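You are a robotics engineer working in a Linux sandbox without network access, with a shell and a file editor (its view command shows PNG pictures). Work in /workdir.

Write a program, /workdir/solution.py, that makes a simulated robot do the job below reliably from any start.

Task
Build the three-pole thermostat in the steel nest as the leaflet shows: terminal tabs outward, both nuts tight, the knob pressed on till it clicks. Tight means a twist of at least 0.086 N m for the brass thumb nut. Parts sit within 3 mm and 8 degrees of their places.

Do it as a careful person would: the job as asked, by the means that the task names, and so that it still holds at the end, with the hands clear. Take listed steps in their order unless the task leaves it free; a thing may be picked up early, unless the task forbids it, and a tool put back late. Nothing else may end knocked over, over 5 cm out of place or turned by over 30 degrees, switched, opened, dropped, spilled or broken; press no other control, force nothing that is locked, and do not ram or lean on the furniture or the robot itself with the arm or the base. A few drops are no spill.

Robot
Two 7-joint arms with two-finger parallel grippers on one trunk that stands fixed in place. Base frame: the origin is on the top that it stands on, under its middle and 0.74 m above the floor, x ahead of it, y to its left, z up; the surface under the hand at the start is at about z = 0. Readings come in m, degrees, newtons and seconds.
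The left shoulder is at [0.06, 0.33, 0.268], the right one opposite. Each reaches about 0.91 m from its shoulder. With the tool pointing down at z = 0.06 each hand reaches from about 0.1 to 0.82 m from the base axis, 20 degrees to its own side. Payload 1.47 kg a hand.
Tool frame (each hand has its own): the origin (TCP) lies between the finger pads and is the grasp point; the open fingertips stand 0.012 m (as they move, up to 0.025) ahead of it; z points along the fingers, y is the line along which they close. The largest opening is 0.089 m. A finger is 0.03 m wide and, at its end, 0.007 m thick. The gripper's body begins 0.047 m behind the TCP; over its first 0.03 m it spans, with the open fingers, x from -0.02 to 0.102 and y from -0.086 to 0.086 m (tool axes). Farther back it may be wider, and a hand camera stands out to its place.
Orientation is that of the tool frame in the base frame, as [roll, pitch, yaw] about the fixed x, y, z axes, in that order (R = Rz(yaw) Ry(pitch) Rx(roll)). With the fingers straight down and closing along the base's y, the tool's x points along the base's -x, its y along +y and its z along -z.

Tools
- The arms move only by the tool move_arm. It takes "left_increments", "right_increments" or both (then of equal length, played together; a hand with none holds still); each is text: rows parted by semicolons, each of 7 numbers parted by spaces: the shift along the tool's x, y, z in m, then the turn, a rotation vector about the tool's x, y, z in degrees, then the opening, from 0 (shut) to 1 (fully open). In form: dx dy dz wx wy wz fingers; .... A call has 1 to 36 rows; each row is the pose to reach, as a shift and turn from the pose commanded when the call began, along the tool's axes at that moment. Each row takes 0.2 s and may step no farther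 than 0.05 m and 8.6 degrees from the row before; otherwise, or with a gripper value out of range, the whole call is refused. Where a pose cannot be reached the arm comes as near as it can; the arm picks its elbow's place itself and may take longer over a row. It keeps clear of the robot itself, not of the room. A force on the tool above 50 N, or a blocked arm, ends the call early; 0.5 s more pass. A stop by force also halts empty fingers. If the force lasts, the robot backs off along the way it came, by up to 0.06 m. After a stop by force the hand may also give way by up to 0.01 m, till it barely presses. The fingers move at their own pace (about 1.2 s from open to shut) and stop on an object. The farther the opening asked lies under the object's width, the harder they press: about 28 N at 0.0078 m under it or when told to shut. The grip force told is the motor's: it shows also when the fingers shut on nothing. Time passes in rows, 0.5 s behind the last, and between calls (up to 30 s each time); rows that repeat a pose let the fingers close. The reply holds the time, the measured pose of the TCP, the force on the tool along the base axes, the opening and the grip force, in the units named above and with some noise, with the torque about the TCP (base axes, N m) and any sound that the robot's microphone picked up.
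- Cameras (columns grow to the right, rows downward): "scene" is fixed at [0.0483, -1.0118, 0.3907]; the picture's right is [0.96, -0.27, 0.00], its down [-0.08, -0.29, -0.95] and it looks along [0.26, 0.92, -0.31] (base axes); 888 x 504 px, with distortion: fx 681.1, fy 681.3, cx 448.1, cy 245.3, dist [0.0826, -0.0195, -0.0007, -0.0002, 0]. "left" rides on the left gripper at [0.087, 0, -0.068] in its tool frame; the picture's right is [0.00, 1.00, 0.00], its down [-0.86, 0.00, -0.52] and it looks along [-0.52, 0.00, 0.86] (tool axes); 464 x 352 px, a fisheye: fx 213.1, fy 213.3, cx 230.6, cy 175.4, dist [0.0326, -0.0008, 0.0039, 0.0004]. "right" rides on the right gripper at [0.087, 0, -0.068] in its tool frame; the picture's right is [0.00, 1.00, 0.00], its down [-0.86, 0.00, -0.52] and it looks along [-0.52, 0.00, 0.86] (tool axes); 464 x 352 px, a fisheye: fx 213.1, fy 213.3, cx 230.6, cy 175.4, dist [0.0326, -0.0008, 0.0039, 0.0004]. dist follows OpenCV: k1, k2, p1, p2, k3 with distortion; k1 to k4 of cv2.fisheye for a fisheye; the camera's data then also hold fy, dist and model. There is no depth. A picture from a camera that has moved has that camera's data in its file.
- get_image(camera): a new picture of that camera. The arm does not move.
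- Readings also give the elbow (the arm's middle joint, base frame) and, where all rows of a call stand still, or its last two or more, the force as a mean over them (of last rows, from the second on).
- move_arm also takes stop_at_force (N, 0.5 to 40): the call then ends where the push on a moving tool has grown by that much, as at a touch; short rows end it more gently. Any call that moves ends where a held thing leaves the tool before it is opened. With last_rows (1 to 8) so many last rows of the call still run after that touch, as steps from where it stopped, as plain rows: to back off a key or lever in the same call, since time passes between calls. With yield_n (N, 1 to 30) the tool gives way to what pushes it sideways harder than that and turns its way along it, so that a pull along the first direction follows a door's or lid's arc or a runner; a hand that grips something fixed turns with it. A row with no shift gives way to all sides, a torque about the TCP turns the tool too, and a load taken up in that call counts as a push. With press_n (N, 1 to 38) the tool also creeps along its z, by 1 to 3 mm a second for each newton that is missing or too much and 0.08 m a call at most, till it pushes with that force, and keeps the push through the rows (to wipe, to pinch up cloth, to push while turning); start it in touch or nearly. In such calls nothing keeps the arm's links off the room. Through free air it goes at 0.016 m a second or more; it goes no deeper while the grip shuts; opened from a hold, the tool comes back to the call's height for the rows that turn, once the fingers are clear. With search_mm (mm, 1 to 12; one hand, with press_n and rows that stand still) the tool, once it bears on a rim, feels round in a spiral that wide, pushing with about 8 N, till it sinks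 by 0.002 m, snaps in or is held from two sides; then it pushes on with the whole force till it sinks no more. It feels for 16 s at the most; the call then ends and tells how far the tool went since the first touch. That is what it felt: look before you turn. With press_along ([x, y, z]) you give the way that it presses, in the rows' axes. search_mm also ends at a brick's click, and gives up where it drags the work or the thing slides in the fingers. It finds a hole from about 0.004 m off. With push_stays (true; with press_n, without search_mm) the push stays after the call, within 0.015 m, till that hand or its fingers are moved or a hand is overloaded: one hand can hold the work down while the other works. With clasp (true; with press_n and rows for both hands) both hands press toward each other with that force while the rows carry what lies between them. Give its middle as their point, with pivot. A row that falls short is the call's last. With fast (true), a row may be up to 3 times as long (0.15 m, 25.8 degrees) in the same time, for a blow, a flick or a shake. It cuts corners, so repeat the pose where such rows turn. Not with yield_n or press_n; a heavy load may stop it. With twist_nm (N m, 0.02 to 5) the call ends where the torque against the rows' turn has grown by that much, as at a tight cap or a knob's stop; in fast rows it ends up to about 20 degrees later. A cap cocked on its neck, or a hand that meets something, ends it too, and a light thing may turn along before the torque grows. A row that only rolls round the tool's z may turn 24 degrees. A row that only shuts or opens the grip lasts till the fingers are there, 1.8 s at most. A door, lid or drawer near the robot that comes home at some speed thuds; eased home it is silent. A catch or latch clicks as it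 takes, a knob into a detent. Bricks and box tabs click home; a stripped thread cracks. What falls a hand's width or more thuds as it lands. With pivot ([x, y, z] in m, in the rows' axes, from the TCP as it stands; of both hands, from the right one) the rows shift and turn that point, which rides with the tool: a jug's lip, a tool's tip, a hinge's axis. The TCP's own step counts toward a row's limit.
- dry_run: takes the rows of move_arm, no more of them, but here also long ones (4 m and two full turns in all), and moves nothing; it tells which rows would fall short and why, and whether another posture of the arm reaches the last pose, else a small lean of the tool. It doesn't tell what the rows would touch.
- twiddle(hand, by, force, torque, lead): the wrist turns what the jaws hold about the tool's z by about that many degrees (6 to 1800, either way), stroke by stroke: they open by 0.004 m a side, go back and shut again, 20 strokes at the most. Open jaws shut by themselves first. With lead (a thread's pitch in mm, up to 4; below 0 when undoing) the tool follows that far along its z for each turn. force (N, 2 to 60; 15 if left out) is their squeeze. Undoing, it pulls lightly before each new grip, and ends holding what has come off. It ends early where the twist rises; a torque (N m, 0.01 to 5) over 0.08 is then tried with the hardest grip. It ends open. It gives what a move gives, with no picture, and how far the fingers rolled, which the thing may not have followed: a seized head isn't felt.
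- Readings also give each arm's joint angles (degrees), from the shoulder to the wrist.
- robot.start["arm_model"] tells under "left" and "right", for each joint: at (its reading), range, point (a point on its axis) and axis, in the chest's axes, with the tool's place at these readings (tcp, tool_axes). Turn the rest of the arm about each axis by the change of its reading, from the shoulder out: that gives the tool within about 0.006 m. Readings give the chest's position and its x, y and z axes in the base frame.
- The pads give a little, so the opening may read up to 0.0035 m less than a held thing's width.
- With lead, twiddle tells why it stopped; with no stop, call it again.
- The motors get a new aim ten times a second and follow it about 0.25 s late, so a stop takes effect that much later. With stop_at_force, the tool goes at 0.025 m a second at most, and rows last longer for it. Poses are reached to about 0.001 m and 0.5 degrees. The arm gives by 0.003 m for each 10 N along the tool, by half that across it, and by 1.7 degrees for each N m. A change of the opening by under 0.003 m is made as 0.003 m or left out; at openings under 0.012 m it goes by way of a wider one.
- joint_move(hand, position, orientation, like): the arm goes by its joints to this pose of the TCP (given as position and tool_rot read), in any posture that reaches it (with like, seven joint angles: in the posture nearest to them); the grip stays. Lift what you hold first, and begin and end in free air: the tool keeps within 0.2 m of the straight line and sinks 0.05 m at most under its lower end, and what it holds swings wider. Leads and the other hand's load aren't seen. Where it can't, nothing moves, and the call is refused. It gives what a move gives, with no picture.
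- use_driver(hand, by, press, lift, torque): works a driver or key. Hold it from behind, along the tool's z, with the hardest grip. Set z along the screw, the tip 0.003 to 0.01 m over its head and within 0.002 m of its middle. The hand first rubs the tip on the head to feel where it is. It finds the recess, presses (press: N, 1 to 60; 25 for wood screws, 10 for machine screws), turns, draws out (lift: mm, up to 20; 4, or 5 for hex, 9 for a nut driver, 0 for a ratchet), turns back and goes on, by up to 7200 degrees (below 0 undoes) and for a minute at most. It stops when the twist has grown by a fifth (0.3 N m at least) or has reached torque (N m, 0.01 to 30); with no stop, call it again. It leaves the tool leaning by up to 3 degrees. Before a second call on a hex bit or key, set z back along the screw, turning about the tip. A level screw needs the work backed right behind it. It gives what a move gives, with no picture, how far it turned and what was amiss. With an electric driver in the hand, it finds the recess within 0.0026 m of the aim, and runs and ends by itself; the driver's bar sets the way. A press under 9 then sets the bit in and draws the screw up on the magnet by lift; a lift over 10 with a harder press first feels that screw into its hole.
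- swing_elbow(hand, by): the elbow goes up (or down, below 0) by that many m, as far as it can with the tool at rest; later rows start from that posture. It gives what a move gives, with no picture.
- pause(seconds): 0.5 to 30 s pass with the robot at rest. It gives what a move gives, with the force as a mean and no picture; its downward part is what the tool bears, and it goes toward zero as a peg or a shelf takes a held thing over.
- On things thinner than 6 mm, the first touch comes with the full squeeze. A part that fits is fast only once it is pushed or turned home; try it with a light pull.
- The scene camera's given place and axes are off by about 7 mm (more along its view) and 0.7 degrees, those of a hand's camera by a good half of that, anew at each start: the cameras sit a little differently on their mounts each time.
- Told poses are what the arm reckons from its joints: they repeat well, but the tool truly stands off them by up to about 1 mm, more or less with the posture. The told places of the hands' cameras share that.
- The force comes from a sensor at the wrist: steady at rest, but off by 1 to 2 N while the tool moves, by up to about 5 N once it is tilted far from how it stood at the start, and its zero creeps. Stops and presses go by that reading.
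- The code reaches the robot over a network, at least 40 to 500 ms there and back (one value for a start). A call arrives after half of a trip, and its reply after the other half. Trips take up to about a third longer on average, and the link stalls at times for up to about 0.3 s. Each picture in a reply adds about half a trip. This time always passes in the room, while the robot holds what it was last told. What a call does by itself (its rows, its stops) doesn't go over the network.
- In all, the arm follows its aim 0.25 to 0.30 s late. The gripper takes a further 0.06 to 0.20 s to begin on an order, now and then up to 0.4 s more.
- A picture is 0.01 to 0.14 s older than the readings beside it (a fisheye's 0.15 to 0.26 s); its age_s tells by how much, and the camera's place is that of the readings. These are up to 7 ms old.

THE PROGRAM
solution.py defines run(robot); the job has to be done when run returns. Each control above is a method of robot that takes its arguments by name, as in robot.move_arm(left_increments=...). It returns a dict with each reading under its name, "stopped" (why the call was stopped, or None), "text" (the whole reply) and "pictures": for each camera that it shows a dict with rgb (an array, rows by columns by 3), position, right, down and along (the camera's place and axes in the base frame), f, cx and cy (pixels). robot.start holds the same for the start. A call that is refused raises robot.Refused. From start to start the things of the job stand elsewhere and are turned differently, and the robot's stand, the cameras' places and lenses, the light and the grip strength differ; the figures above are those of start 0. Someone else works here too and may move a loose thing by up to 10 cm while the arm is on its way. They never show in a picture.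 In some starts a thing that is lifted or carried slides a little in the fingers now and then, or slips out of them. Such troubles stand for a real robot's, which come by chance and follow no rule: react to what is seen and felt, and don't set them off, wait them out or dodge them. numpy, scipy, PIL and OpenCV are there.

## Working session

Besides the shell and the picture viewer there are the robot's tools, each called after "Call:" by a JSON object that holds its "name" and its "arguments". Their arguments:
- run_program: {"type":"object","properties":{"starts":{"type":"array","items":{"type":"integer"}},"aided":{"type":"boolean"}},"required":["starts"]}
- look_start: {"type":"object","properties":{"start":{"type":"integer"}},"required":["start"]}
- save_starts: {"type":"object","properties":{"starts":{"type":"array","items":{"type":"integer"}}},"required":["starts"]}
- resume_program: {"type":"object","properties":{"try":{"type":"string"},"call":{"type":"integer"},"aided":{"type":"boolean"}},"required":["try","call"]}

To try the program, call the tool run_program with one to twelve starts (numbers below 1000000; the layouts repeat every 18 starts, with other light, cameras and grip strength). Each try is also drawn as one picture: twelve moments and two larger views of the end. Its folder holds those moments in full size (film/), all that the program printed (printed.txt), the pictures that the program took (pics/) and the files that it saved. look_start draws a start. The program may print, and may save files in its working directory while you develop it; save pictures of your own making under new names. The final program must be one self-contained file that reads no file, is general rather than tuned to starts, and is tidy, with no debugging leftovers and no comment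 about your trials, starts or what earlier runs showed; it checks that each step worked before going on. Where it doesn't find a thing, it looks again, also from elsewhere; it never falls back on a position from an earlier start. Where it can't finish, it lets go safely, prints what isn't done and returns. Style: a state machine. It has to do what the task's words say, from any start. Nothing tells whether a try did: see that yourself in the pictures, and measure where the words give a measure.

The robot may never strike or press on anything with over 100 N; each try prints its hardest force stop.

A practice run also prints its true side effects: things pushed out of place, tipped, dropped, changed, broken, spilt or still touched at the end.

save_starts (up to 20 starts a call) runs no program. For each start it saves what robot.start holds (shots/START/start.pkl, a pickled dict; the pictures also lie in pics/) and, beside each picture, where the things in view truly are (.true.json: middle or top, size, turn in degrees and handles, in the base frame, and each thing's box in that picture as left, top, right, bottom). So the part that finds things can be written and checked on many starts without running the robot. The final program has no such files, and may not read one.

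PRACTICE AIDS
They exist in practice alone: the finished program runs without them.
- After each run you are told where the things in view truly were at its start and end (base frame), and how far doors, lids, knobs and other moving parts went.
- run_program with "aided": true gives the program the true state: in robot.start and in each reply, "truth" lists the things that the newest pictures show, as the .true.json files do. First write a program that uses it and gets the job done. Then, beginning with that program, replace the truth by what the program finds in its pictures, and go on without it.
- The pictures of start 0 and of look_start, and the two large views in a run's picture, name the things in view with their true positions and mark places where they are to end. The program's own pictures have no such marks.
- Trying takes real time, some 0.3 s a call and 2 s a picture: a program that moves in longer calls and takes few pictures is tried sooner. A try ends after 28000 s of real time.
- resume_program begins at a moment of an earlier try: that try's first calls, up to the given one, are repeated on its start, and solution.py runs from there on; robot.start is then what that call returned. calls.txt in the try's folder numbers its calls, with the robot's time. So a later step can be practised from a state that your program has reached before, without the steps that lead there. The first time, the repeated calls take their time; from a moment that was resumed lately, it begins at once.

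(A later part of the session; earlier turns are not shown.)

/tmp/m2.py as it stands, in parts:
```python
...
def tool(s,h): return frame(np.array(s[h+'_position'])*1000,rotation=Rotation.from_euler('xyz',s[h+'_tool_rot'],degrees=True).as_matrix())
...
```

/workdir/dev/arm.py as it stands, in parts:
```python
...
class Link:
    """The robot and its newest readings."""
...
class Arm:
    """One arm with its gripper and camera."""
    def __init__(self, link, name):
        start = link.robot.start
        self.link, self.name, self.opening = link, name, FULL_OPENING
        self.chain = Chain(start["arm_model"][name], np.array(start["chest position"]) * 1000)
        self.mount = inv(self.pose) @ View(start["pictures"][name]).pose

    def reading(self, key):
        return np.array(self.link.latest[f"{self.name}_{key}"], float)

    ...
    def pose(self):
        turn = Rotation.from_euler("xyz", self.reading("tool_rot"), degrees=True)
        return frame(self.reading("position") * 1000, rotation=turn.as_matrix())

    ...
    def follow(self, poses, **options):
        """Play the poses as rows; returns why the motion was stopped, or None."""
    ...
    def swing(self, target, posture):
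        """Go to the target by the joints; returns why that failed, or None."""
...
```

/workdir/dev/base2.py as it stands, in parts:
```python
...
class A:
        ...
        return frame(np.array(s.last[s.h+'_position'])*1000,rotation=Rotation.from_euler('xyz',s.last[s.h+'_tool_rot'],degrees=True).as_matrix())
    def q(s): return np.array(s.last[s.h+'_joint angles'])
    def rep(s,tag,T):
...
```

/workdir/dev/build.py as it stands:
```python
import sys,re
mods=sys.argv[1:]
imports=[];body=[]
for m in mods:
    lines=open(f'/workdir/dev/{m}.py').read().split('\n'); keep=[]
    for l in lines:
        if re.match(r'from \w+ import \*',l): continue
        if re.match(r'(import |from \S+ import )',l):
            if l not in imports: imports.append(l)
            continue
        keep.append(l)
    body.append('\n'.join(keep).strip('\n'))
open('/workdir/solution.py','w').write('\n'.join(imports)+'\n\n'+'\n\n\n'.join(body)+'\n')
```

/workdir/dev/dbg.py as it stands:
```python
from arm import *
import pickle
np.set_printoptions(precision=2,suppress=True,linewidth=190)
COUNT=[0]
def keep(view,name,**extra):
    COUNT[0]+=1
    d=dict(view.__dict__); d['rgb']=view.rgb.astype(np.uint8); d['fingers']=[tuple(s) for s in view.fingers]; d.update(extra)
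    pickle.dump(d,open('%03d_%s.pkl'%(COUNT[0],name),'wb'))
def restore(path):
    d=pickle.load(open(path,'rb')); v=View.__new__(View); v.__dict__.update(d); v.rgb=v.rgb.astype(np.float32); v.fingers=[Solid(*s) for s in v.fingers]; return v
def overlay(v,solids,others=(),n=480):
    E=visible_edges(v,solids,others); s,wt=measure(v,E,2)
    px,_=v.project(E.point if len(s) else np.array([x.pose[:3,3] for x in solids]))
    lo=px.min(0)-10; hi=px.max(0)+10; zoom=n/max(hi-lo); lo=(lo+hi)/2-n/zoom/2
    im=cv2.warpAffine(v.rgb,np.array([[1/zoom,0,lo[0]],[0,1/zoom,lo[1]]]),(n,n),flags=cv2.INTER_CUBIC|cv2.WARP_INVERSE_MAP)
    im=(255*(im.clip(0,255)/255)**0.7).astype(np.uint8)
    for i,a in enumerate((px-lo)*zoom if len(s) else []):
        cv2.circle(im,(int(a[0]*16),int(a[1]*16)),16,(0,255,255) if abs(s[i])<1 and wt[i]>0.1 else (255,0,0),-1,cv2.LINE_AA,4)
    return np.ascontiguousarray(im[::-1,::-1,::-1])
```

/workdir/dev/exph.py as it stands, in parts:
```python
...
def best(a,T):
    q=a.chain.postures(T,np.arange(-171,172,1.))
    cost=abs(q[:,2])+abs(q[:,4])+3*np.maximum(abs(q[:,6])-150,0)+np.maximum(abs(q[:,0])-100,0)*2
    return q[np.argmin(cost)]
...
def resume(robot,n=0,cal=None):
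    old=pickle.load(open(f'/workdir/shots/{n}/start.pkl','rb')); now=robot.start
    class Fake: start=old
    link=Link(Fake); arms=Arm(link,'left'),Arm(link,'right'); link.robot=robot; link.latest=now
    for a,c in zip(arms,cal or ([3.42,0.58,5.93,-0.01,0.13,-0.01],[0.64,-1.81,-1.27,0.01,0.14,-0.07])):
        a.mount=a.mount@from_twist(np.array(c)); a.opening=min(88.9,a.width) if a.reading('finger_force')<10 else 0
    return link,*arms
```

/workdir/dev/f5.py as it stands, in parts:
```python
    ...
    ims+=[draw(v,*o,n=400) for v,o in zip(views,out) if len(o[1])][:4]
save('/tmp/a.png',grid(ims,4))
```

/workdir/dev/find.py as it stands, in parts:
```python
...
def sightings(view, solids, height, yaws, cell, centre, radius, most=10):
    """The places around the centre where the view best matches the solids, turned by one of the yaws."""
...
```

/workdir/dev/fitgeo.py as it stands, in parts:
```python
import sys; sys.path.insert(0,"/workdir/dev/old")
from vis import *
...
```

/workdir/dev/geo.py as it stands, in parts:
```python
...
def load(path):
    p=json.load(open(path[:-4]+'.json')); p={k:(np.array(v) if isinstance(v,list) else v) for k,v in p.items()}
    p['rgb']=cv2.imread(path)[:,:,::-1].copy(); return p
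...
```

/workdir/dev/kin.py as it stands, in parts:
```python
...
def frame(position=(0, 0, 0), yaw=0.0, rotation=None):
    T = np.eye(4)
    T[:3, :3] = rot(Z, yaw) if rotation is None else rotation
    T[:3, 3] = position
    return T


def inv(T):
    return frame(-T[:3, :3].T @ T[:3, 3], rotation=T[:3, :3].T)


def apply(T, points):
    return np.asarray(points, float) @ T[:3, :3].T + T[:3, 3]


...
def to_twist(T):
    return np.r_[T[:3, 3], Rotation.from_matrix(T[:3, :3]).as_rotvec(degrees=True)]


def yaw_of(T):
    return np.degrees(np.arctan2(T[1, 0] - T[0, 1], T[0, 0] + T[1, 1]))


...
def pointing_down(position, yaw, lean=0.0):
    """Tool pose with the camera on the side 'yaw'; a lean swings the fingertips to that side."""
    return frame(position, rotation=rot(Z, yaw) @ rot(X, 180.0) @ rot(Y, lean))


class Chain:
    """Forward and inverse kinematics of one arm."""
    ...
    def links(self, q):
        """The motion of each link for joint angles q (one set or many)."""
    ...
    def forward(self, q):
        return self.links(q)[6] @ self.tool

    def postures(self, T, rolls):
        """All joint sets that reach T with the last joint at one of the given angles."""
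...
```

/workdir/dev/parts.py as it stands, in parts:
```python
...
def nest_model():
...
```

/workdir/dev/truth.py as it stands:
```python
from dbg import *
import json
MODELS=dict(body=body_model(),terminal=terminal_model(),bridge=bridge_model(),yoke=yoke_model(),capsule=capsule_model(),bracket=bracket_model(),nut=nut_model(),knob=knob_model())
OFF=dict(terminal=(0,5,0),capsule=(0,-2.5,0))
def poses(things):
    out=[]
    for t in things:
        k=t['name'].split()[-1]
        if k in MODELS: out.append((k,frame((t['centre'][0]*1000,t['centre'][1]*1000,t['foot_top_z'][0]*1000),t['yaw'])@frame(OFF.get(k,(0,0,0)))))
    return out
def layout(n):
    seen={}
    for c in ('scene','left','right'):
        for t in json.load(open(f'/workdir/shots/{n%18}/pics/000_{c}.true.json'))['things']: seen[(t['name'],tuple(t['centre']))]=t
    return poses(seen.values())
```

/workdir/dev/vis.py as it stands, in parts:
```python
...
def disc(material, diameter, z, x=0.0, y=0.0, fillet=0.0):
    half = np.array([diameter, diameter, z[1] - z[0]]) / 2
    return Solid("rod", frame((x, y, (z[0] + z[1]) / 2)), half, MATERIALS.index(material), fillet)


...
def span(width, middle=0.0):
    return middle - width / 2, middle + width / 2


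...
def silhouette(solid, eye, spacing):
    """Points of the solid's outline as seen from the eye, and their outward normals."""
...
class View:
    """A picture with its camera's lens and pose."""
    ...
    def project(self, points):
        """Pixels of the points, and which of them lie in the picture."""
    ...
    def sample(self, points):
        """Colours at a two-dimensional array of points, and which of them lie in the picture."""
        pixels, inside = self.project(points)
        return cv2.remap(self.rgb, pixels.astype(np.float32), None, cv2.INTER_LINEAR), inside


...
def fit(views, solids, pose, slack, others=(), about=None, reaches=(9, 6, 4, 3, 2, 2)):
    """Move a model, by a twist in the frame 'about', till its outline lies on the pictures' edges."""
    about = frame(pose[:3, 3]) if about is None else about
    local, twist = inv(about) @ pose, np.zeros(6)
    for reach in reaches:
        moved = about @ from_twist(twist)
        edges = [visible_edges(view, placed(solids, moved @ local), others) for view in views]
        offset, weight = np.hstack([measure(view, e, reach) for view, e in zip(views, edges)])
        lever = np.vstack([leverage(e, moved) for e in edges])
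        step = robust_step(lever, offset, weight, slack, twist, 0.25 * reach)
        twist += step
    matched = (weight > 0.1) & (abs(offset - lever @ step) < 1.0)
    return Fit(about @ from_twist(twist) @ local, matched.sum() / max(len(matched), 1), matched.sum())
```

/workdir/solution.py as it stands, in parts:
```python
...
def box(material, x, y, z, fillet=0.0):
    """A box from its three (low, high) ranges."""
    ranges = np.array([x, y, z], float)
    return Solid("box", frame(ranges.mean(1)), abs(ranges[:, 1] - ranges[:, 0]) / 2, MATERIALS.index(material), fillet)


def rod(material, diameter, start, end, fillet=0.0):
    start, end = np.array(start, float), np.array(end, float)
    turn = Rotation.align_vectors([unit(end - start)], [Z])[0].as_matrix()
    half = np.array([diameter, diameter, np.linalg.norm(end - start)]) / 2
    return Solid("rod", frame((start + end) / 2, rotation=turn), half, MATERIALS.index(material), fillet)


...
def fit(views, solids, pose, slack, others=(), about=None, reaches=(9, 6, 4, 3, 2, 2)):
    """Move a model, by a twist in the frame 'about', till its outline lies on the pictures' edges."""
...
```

```bash
cd /workdir/dev; cat > /tmp/plan.py <<'EOF'
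import sys; sys.path.insert(0,'/workdir/dev')
from truth import *
from find import *
ims=[]
nests={}
for n in range(18):
    s=pickle.load(open(f'/workdir/shots/{n}/start.pkl','rb')); L=layout(n)
    res=2.6; xs=np.arange(1000,-150,-res); ys=np.arange(700,-700,-res)
    Xg,Yg=np.meshgrid(xs,ys,indexing='ij'); P=np.stack([Xg,Yg,0*Xg],-1)
    im=np.zeros(P.shape,np.float32); best=np.full(Xg.shape,1e9); cands=[]
    for h in ('left','right','scene'):
        v=View(s['pictures'][h]); c,ok=v.sample(P); d=np.linalg.norm(P-v.eye,axis=-1)+(2000 if h=='scene' else 0)
        m=ok&(d<best); im[m]=c[m]; best[m]=d[m]
        if h!='scene':
            for x in sightings(v,nest_model(),14,np.arange(0,180,10.),3,v.eye,450)[:1]: cands.append((x.score,x.pose,v))
    sc,T,v=max(cands,key=lambda c:c[0]); f=fit([v],nest_model(),T,[5,5,.1,.1,.1,5]); nests[n]=f.pose
    print(n,'%.2f'%sc,f.pose[:2,3].round(),round(yaw_of(f.pose),1),'%.2f'%f.quality)
    im=np.ascontiguousarray((255*(im/255)**0.7).astype(np.uint8))
    px=lambda p:(int((700-p[1])/res),int((1000-p[0])/res))
    for k,T in L:
        cv2.circle(im,px(T[:2,3]),3,(255,0,255),-1)
        if k not in('terminal','bridge'): cv2.putText(im,k[:3],px(T[:2,3]+(0,-15)),0,0.45,(255,255,0),1)
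    cv2.circle(im,px(f.pose[:2,3]),4,(255,0,0),-1)
    for y in (330,-330):
        cv2.circle(im,px((60,y)),int(65/res),(0,255,255),1); cv2.circle(im,px((60,y)),int(200/res),(0,160,255),1); cv2.circle(im,px((60,y)),int(725/res),(0,160,255),1)
    cv2.circle(im,px((0,0)),int(45/res),(0,255,255),1)
    cv2.putText(im,str(n),(5,25),0,0.9,(255,255,255),2); ims.append(im)
pickle.dump(nests,open('/workdir/dev/nests.pkl','wb'))
for k in range(2):
    g=np.vstack([np.hstack(ims[9*k+3*r:9*k+3*r+3]) for r in range(3)]); cv2.imwrite(f'/tmp/plan{k}.png',g[:,:,::-1])
EOF
python /tmp/plan.py
```

```text
0 0.78 [ 330. -151.] 89.8 1.00
1 0.76 [332. -45.] 90.1 0.97
2 0.73 [376. -97.] 89.7 1.00
3 0.83 [394. -29.] -0.2 1.00
4 0.71 [ 381. -199.] 90.2 1.00
5 0.76 [497.  21.] -0.8 1.00
6 0.69 [ 379. -148.] 89.8 1.00
7 0.80 [326. -97.] 90.2 0.92
8 0.78 [ 330. -105.] 90.3 1.00
9 0.76 [376.   0.] 89.9 0.81
10 0.78 [327.  -1.] 90.0 0.99
11 0.72 [333. -51.] 89.8 0.99
12 0.68 [326. -52.] 89.9 1.00
13 0.82 [382.  47.] 89.9 1.00
14 0.49 [276. -45.] 90.1 1.00
15 0.84 [ 385. -151.] 89.8 1.00
16 0.80 [383. -48.] 90.2 1.00
17 0.69 [379. -57.] 90.4 1.00
```

View /tmp/plan0.png

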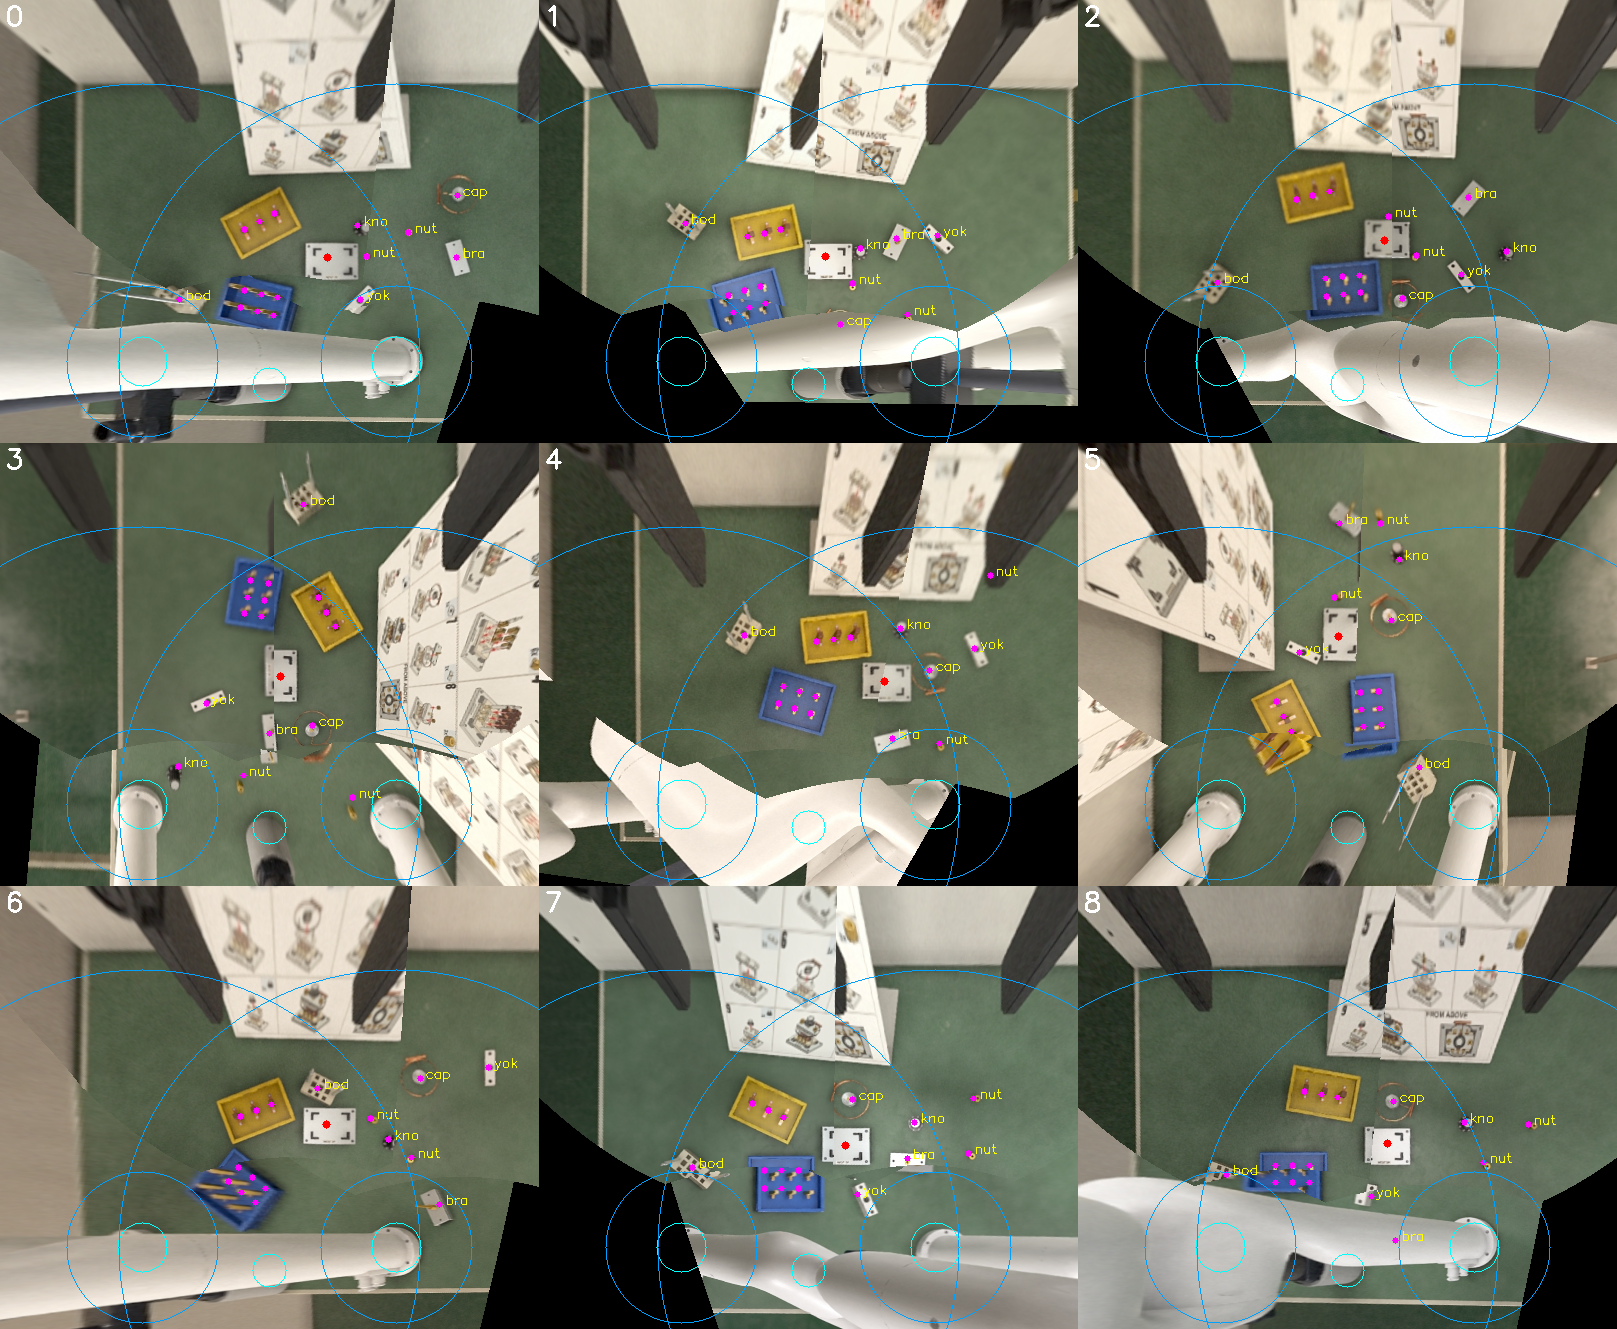

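View /tmp/plan1.png

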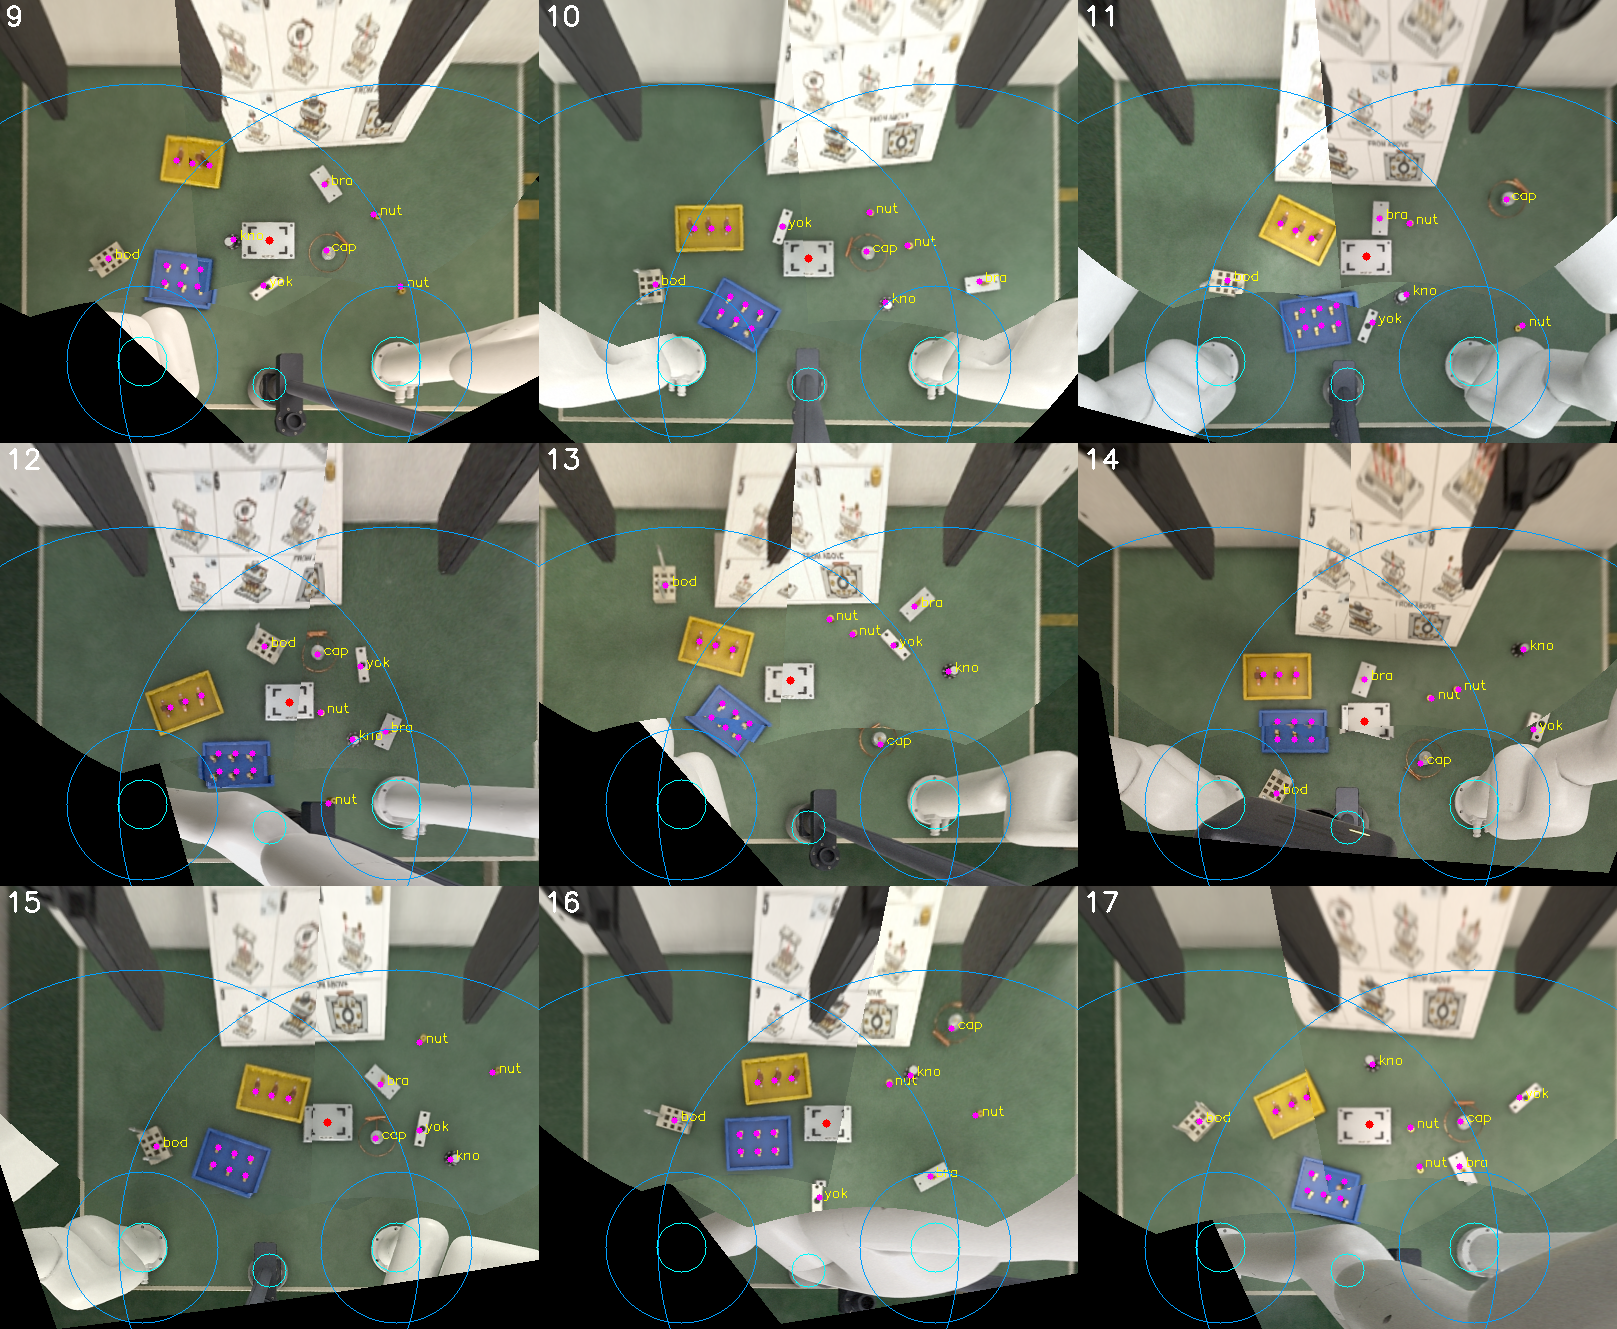

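```bash
cd /workdir/dev; cat > exp3.py <<'EOF'
from dbg import *
def best(a,T):
    q=a.chain.postures(T,np.arange(-171,172,1.))
    cost=abs(q[:,2])+abs(q[:,4])
    return q[np.argmin(cost)]
def pol(a,r,b,z,y,lean=0):
    S=a.chain.shoulder
    return pointing_down((S[0]+r*np.cos(np.radians(b)),S[1]+r*np.sin(np.radians(b)),z),b+y,lean)
def run(robot):
    link=Link(robot); L,R=Arm(link,'left'),Arm(link,'right')
    def jm(a,T):
        q0=a.reading('joint angles'); t0=link.latest['time']; q=best(a,T); r=a.swing(T,q); q1=a.reading('joint angles')
        print('jm %s dq'%a.name[0],(q-q0).round(),'dt %.1f'%(link.latest['time']-t0),'dev',abs(q1-q).max().round(1),'err',to_twist(inv(T)@a.pose)[:3],r)
    def rows(a,T):
        q0=a.reading('joint angles'); t0=link.latest['time']; q=best(a,T)
        n=int(abs(q-q0).max()/4)+1; P=[a.chain.forward(q0+(q-q0)*k/n) for k in range(1,n)]+[T]
        r=a.follow(P); q1=a.reading('joint angles')
        print('rows dq',(q-q0).round(),'dt %.1f'%(link.latest['time']-t0),'dev',(q1-q).round(),'err',to_twist(inv(T)@a.pose)[:3],r)
    jm(L,pol(L,330,30,280,0))
    seq=[(400,0,200,0),(400,40,200,0),(400,-40,200,0),(400,70,200,0),(300,20,150,120),(300,20,150,-120),(600,-30,150,-60),(250,30,120,60),(500,60,250,140),(450,-20,200,-150),(400,0,200,0)]
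    for s in seq: jm(R,pol(R,*s))
    for s in seq[1:]: rows(R,pol(R,*s))
    print(link.robot.dry_run(right_increments='0 0.3 0.1 0 0 0 1')['text'][-600:])
EOF
python build.py kin vis parts arm dbg exp3
```

```text
(no output)
```

Call:
{"name": "run_program", "arguments": {"starts": [10]}}

```text
start 10: the program ran to its end; ended at 122 s after 26 calls; force stops 0; side effects: none; picture: runs/013_start10/film.png
truly, at the start (base frame, m): ceramic switch body middle [0.261, 0.398, 0.036], turned 5.0 degrees; brass terminal middle [0.187, 0.227, 0.013], turned -124.0 degrees; brass terminal middle [0.164, 0.189, 0.013], turned -119.0 degrees; brass terminal middle [0.142, 0.15, 0.013], turned -114.0 degrees; brass terminal middle [0.226, 0.204, 0.013], turned -124.0 degrees; brass terminal middle [0.204, 0.165, 0.013], turned -119.0 degrees; brass terminal middle [0.182, 0.127, 0.013], turned -114.0 degrees; contact bridge middle [0.406, 0.295, 0.02], turned -86.0 degrees; contact bridge middle [0.406, 0.251, 0.02], turned -90.0 degrees; contact bridge middle [0.407, 0.207, 0.02], turned -94.0 degrees; pusher yoke middle [0.411, 0.066, 0.005], turned 161.0 degrees; sensor capsule middle [0.346, -0.15, 0.008], turned -18.0 degrees; spindle bracket middle [0.267, -0.444, 0.016], turned 98.0 degrees; brass thumb nut middle [0.363, -0.259, 0.005], turned -142.0 degrees; brass thumb nut middle [0.447, -0.159, 0.005], turned -44.0 degrees; dial knob middle [0.214, -0.201, 0.01], turned 20.0 degrees
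truly, at the end (base frame, m): ceramic switch body middle [0.261, 0.398, 0.036], turned 5.0 degrees; brass terminal middle [0.187, 0.227, 0.013], turned -124.0 degrees; brass terminal middle [0.164, 0.189, 0.013], turned -119.0 degrees; brass terminal middle [0.142, 0.15, 0.013], turned -114.0 degrees; brass terminal middle [0.226, 0.204, 0.013], turned -124.0 degrees; brass terminal middle [0.204, 0.165, 0.013], turned -119.0 degrees; brass terminal middle [0.182, 0.127, 0.013], turned -114.0 degrees; contact bridge middle [0.406, 0.295, 0.02], turned -86.0 degrees; contact bridge middle [0.406, 0.251, 0.02], turned -90.0 degrees; contact bridge middle [0.407, 0.207, 0.02], turned -94.0 degrees; pusher yoke middle [0.411, 0.066, 0.005], turned 161.0 degrees; sensor capsule middle [0.346, -0.15, 0.008], turned -18.0 degrees; spindle bracket middle [0.267, -0.444, 0.016], turned 98.0 degrees; brass thumb nut middle [0.363, -0.259, 0.005], turned -142.0 degrees; brass thumb nut middle [0.447, -0.159, 0.005], turned -44.0 degrees; dial knob middle [0.214, -0.201, 0.01], turned 20.0 degrees
jm l dq [-92.   5.  24.  10.  13. -13. 138.] dt 3.6 dev 0.6 err [-0.1 -0.4  0.4] None
jm r dq [-59.  12.  21.  16.   8. -27. 139.] dt 3.8 dev 2.0 err [-0.4  0.3 -0.4] None
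jm r dq [38.  0.  2. -0.  1.  0. -0.] dt 2.6 dev 1.9 err [ 0.09  1.27 -0.2 ] None
jm r dq [-78.  -0.  -2.   0.  -0.  -0.   0.] dt 3.4 dev 2.0 err [ 0.52 -1.37  0.2 ] None
jm r dq [108.  -0.   2.   0.   0.  -0.  -0.] dt 3.4 dev 2.4 err [1.07 0.24 0.5 ] None
jm r dq [ -48.  -17.   -2.   23.   -0.   -6. -120.] dt 3.3 dev 1.2 err [-0.18  0.4   0.3 ] None
jm r dq [ -1.  -0.   1.   0.   1.  -0. 240.] dt 6.5 dev 0.6 err [-0.24  0.35  0.5 ] None
jm r dq [-51.  57.   0. -66.   0.   9. -60.] dt 3.1 dev 1.5 err [-1.1  -0.78 -0.5 ] None
jm r dq [  59.  -66.    1.   78.   -1.  -11. -120.] dt 4.2 dev 0.5 err [ 0.    0.19 -0.1 ] None
jm r dq [ 30.  42.   0. -61.   1.  19. -80.] dt 2.8 dev 6.7 err [-0.07  0.49 -0.2 ] None
jm r dq [-74.  -7.  -6.  17.   1. -10. 290.] dt 6.7 dev 3.8 err [ 0.29 -0.14 -0.2 ] None
jm r dq [  16.   -9.    4.   10.   -0.   -0. -150.] dt 4.0 dev 1.4 err [ 0.5 -0.6  0.1] None
rows dq [39. -0.  1.  0.  0.  0. -0.] dt 2.9 dev [-19.  -1.  18.  -0.   5.   0.  -4.] err [-0.37  0.1  -0.7 ] None
rows dq [-61.   1. -18.   0.  -5.  -0.   4.] dt 4.0 dev [ 21.  -1. -20.  -0.  -5.   0.   4.] err [ 1.24  0.11 -0.3 ] None
rows dq [89.  1. 20.  0.  5. -0. -4.] dt 5.5 dev [-34.  -2.  32.  -0.   8.   0.  -6.] err [1.86 0.38 0.1 ] None
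rows dq [ -16.  -15.  -32.   23.   -8.   -7. -114.] dt 6.7 dev [ 9. -0. -9. -0. -5.  0.  4.] err [-0.58 -0.7   1.2 ] None
rows dq [ -9.   0.   9.   0.   5.  -0. 236.] dt 13.5 dev [-37.  -6.  36.  -1.  24.   4. -20.] err [0.04 0.2  0.4 ] None
rows dq [-13.  63. -37. -65. -24.   5. -40.] dt 4.4 dev [-9.  0. 12. -0. -7.  0.  4.] err [ 0.7  -0.18 -1.1 ] None
rows dq [  69.  -67.  -12.   78.    6.  -12. -124.] dt 7.3 dev [-22.  -3.  25.  -1.  20.   3. -15.] err [-0.2  -1.11 -0.7 ] None
rows dq [ 52.  46. -25. -60. -20.  16. -65.] dt 4.3 dev [-29.   1.  30.  -0.  -3.   0.   2.] err [ 0.21  0.59 -0.4 ] None
rows dq [-51.  -8. -30.  17.   3. -10. 288.] dt 16.1 dev [ 13.   0. -13.  -1.  -0.   0.   0.] err [-1.46 -0.55 -0.6 ] None
rows dq [   7.  -10.   13.   11.    0.   -1. -150.] dt 9.4 dev [10.  0. -9. -0. -2.  0.  2.] err [ 1.  -0.1  0. ] None
every row is in reach
```

```bash
cd /workdir/runs/013_start10; ls film; cat calls.txt
```

```text
00_0s.png
01_7s.png
02_20s.png
03_27s.png
04_43s.png
05_50s.png
06_66s.png
07_75s.png
08_92s.png
09_104s.png
10_120s.png
11_122s.png
1 3.6 s joint_move
2 7.4 s joint_move
3 10.0 s joint_move
4 13.4 s joint_move
5 16.8 s joint_move
6 20.1 s joint_move
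7 26.6 s joint_move
8 29.7 s joint_move
9 33.9 s joint_move
10 36.7 s joint_move
11 43.4 s joint_move
12 47.4 s joint_move
13 50.3 s move_arm
14 54.3 s move_arm
15 59.8 s move_arm
16 66.5 s move_arm
17 74.5 s move_arm
18 80.0 s move_arm
19 84.4 s move_arm
20 91.7 s move_arm
21 96.0 s move_arm
22 104.1 s move_arm
23 112.1 s move_arm
24 120.2 s move_arm
25 121.5 s move_arm
26 121.8 s dry_run
```

View /workdir/runs/013_start10/film.png

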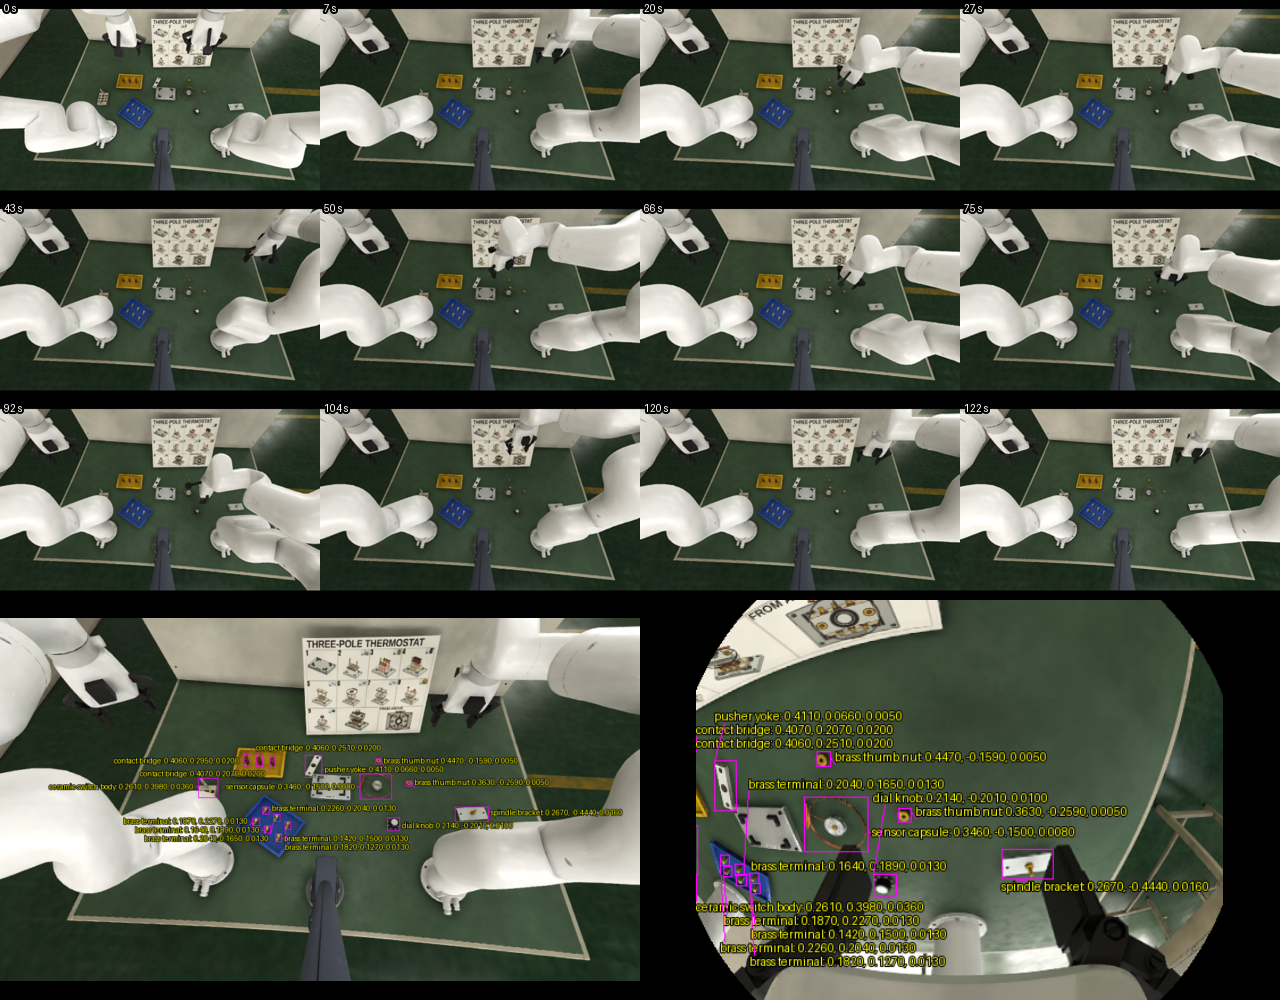

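```bash
cd /workdir/dev; cat > /tmp/fur.py <<'EOF'
import sys; sys.path.insert(0,'/workdir/dev')
from truth import *
ims=[]
for n in (0,3,9,13):
    s=pickle.load(open(f'/workdir/shots/{n}/start.pkl','rb')); v=View(s['pictures']['scene'])
    S=[disc('steel',90,(0,185)),box('steel',(-45,75),span(60),(160,200)),rod('steel',50,(0,0,190),(-130,0,800))]
    for y in (330,-330): S+=[disc('steel',104,(0,160),60,y),disc('steel',130,(0,10),60,y),disc('steel',140,(160,330),60,y)]
    im=v.rgb.astype(np.uint8).copy()
    for so in S:
        p,_=silhouette(so,v.eye,4); px,ok=v.project(p)
        for a in px[ok]: cv2.circle(im,(int(a[0]),int(a[1])),1,(255,0,0),-1)
    for h in ('left','right'):
        ch=Chain(s['arm_model'][h],np.array(s['chest position'])*1000); q=s[h+'_joint angles']; Ls=ch.links(q)
        if n==0: print(ch.points.round(),ch.axes,ch.tool.round())
        pts=[ch.shoulder,apply(Ls[2],ch.points[2]),apply(Ls[2],ch.points[3]),apply(Ls[4],ch.points[4]),apply(Ls[6],ch.points[6]),ch.forward(q)[:3,3]]
        for a,b in zip(pts,pts[1:]):
            p,_=silhouette(rod('steel',100,a,b+1e-3),v.eye,4); px,ok=v.project(p)
            for a in px[ok]: cv2.circle(im,(int(a[0]),int(a[1])),1,(0,255,255),-1)
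    ims.append(im)
cv2.imwrite('/tmp/a.png',np.vstack([np.hstack(ims[:2]),np.hstack(ims[2:])])[:,:,::-1])
EOF
python /tmp/fur.py
```

```text
[[  60.  330.  268.]
 [  60.  330.  268.]
 [  60.  330.  561.]
 [ 113.  330.  561.]
 [  35.  330.  904.]
 [  35.  330.  904.]
 [ -41.  330. 1001.]] [[ 0.  0. -1.]
 [-0.  1.  0.]
 [-0.  0. -1.]
 [-0.  1. -0.]
 [-0.  0. -1.]
 [-0.  1.  0.]
 [-0.  0. -1.]] [[  -1.    0.    0.  -41.]
 [  -0.   -1.   -0.  330.]
 [   0.   -0.    1. 1150.]
 [   0.    0.    0.    1.]]
[[  60. -330.  268.]
 [  60. -330.  268.]
 [  60. -330.  561.]
 [ 113. -330.  561.]
 [  35. -330.  904.]
 [  35. -330.  904.]
 [ -41. -330. 1001.]] [[ 0.  0.  1.]
 [ 0.  1.  0.]
 [ 0.  0.  1.]
 [ 0.  1. -0.]
 [-0.  0.  1.]
 [ 0.  1.  0.]
 [-0. -0.  1.]] [[  -1.   -0.   -0.  -41.]
 [   0.   -1.   -0. -330.]
 [  -0.   -0.    1. 1151.]
 [   0.    0.    0.    1.]]
```

View /tmp/a.png

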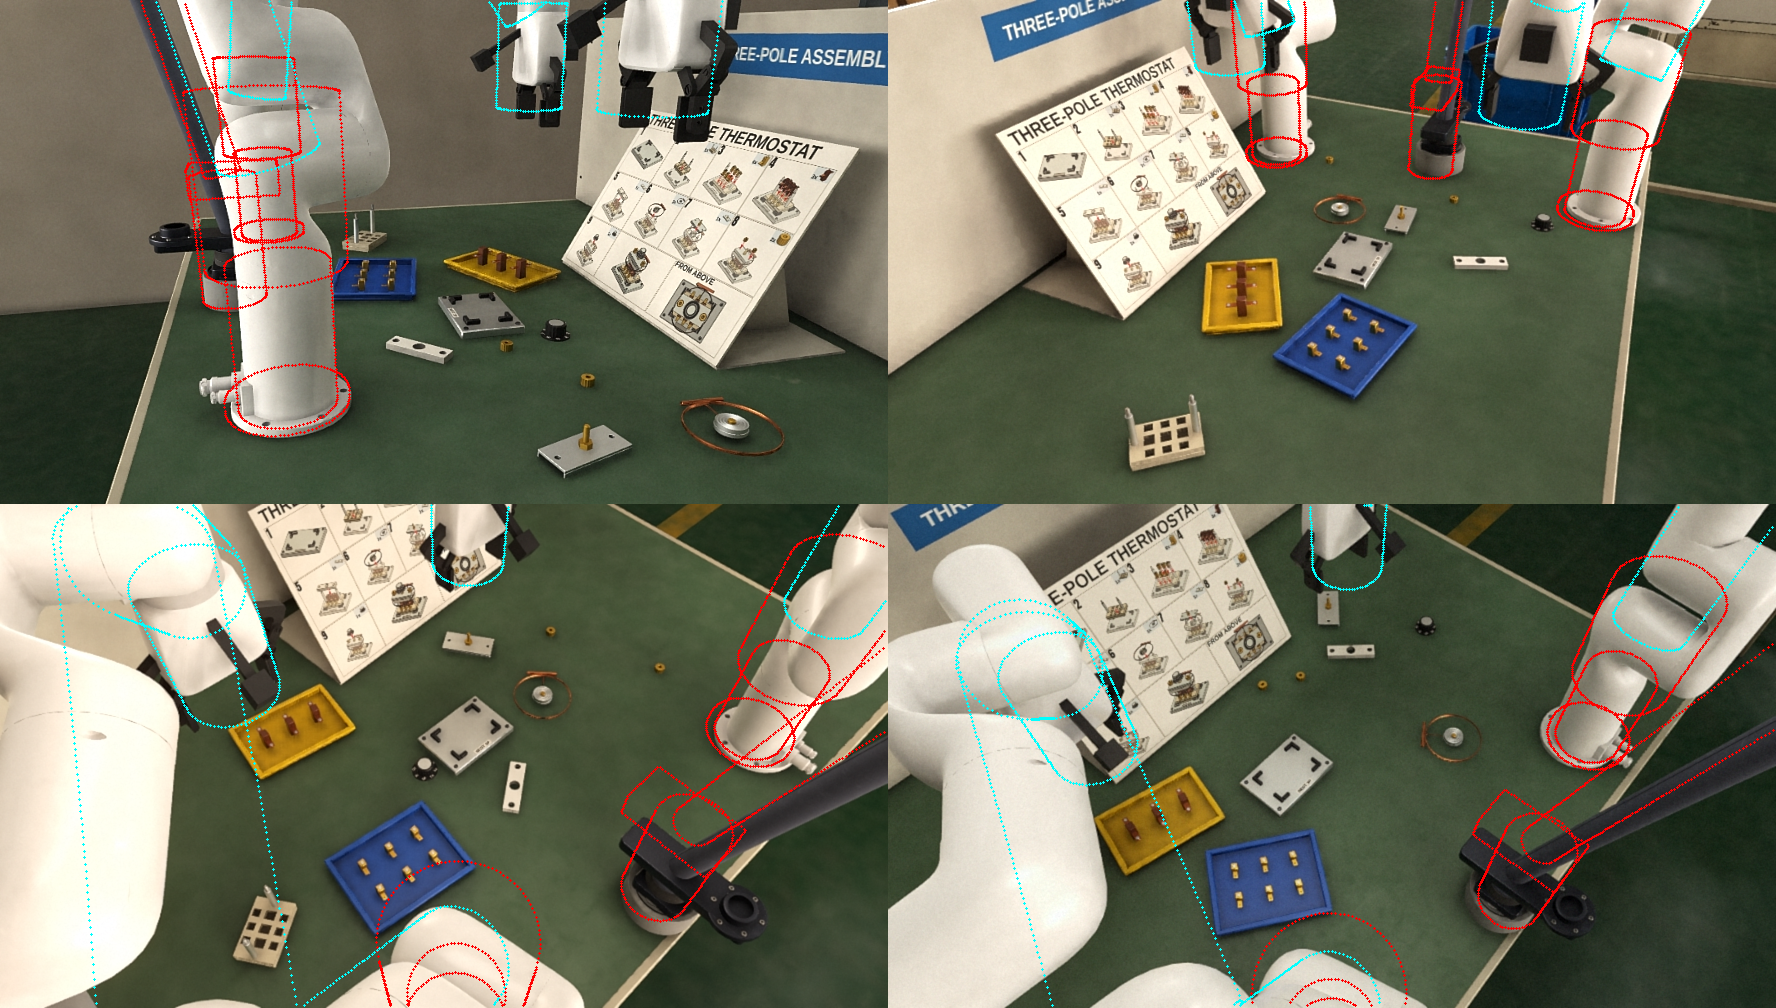

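```bash
cd /workdir/dev; cat > /tmp/tray.py <<'EOF'
import sys; sys.path.insert(0,'/workdir/dev')
from truth import *
ims=[]
for n,h in ((4,'left'),(15,'left'),(16,'left'),(3,'left')):
    s=pickle.load(open(f'/workdir/shots/{n}/start.pkl','rb')); v=View(s['pictures'][h]); L=[T for k,T in layout(n) if k=='terminal']
    c=np.mean([T[:3,3] for T in L],0); yaw=np.degrees(np.angle(np.mean([np.exp(1j*np.radians(yaw_of(T))) for T in L]))); F=frame(c*(1,1,0),yaw)
    print([apply(inv(F),T[:3,3]).round().tolist() for T in L])
    g=np.arange(-110,110,0.5); P=apply(F,np.stack([*np.meshgrid(g,-g),14+0*g*g[:,None]],-1)); im,_=v.sample(P)
    b=(im[...,2]>1.25*im[...,1]); cols=np.flatnonzero(b[120:320].mean(0)>0.5); rows=np.flatnonzero(b[:,120:320].mean(1)>0.5)
    print(n,'x',g[cols[0]],g[cols[-1]],g[cols[-1]]-g[cols[0]],'y',-g[rows[0]],-g[rows[-1]],g[rows[-1]]-g[rows[0]],'eye',apply(inv(F),v.eye).round())
    ims.append(im.astype(np.uint8))
cv2.imwrite('/tmp/a.png',np.hstack(ims)[:,:,::-1])
EOF
python /tmp/tray.py
```

```text
[[-44.0, -22.0, 4.0], [0.0, -23.0, 4.0], [43.0, -24.0, 4.0], [-43.0, 24.0, 4.0], [-0.0, 23.0, 4.0], [44.0, 22.0, 4.0]]
4 x -84.5 83.5 168.0 y 62.5 -71.0 133.5 eye [-23. -40. 360.]
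[[-44.0, -22.0, 4.0], [-0.0, -23.0, 4.0], [44.0, -24.0, 4.0], [-44.0, 24.0, 4.0], [0.0, 23.0, 4.0], [44.0, 22.0, 4.0]]
15 x -86.0 83.5 169.5 y 64.0 -70.5 134.5 eye [ 18.  20. 358.]
[[-45.0, -23.0, 4.0], [-0.0, -23.0, 4.0], [44.0, -23.0, 4.0], [-43.0, 23.0, 4.0], [0.0, 23.0, 4.0], [44.0, 23.0, 4.0]]
16 x -82.0 85.0 167.0 y 65.0 -67.5 132.5 eye [-42.   9. 341.]
[[-44.0, -23.0, 4.0], [-1.0, -23.0, 4.0], [43.0, -24.0, 4.0], [-43.0, 24.0, 4.0], [0.0, 23.0, 4.0], [44.0, 22.0, 4.0]]
3 x -86.0 84.0 170.0 y 61.0 -75.0 136.0 eye [ 292. -131.  376.]
```

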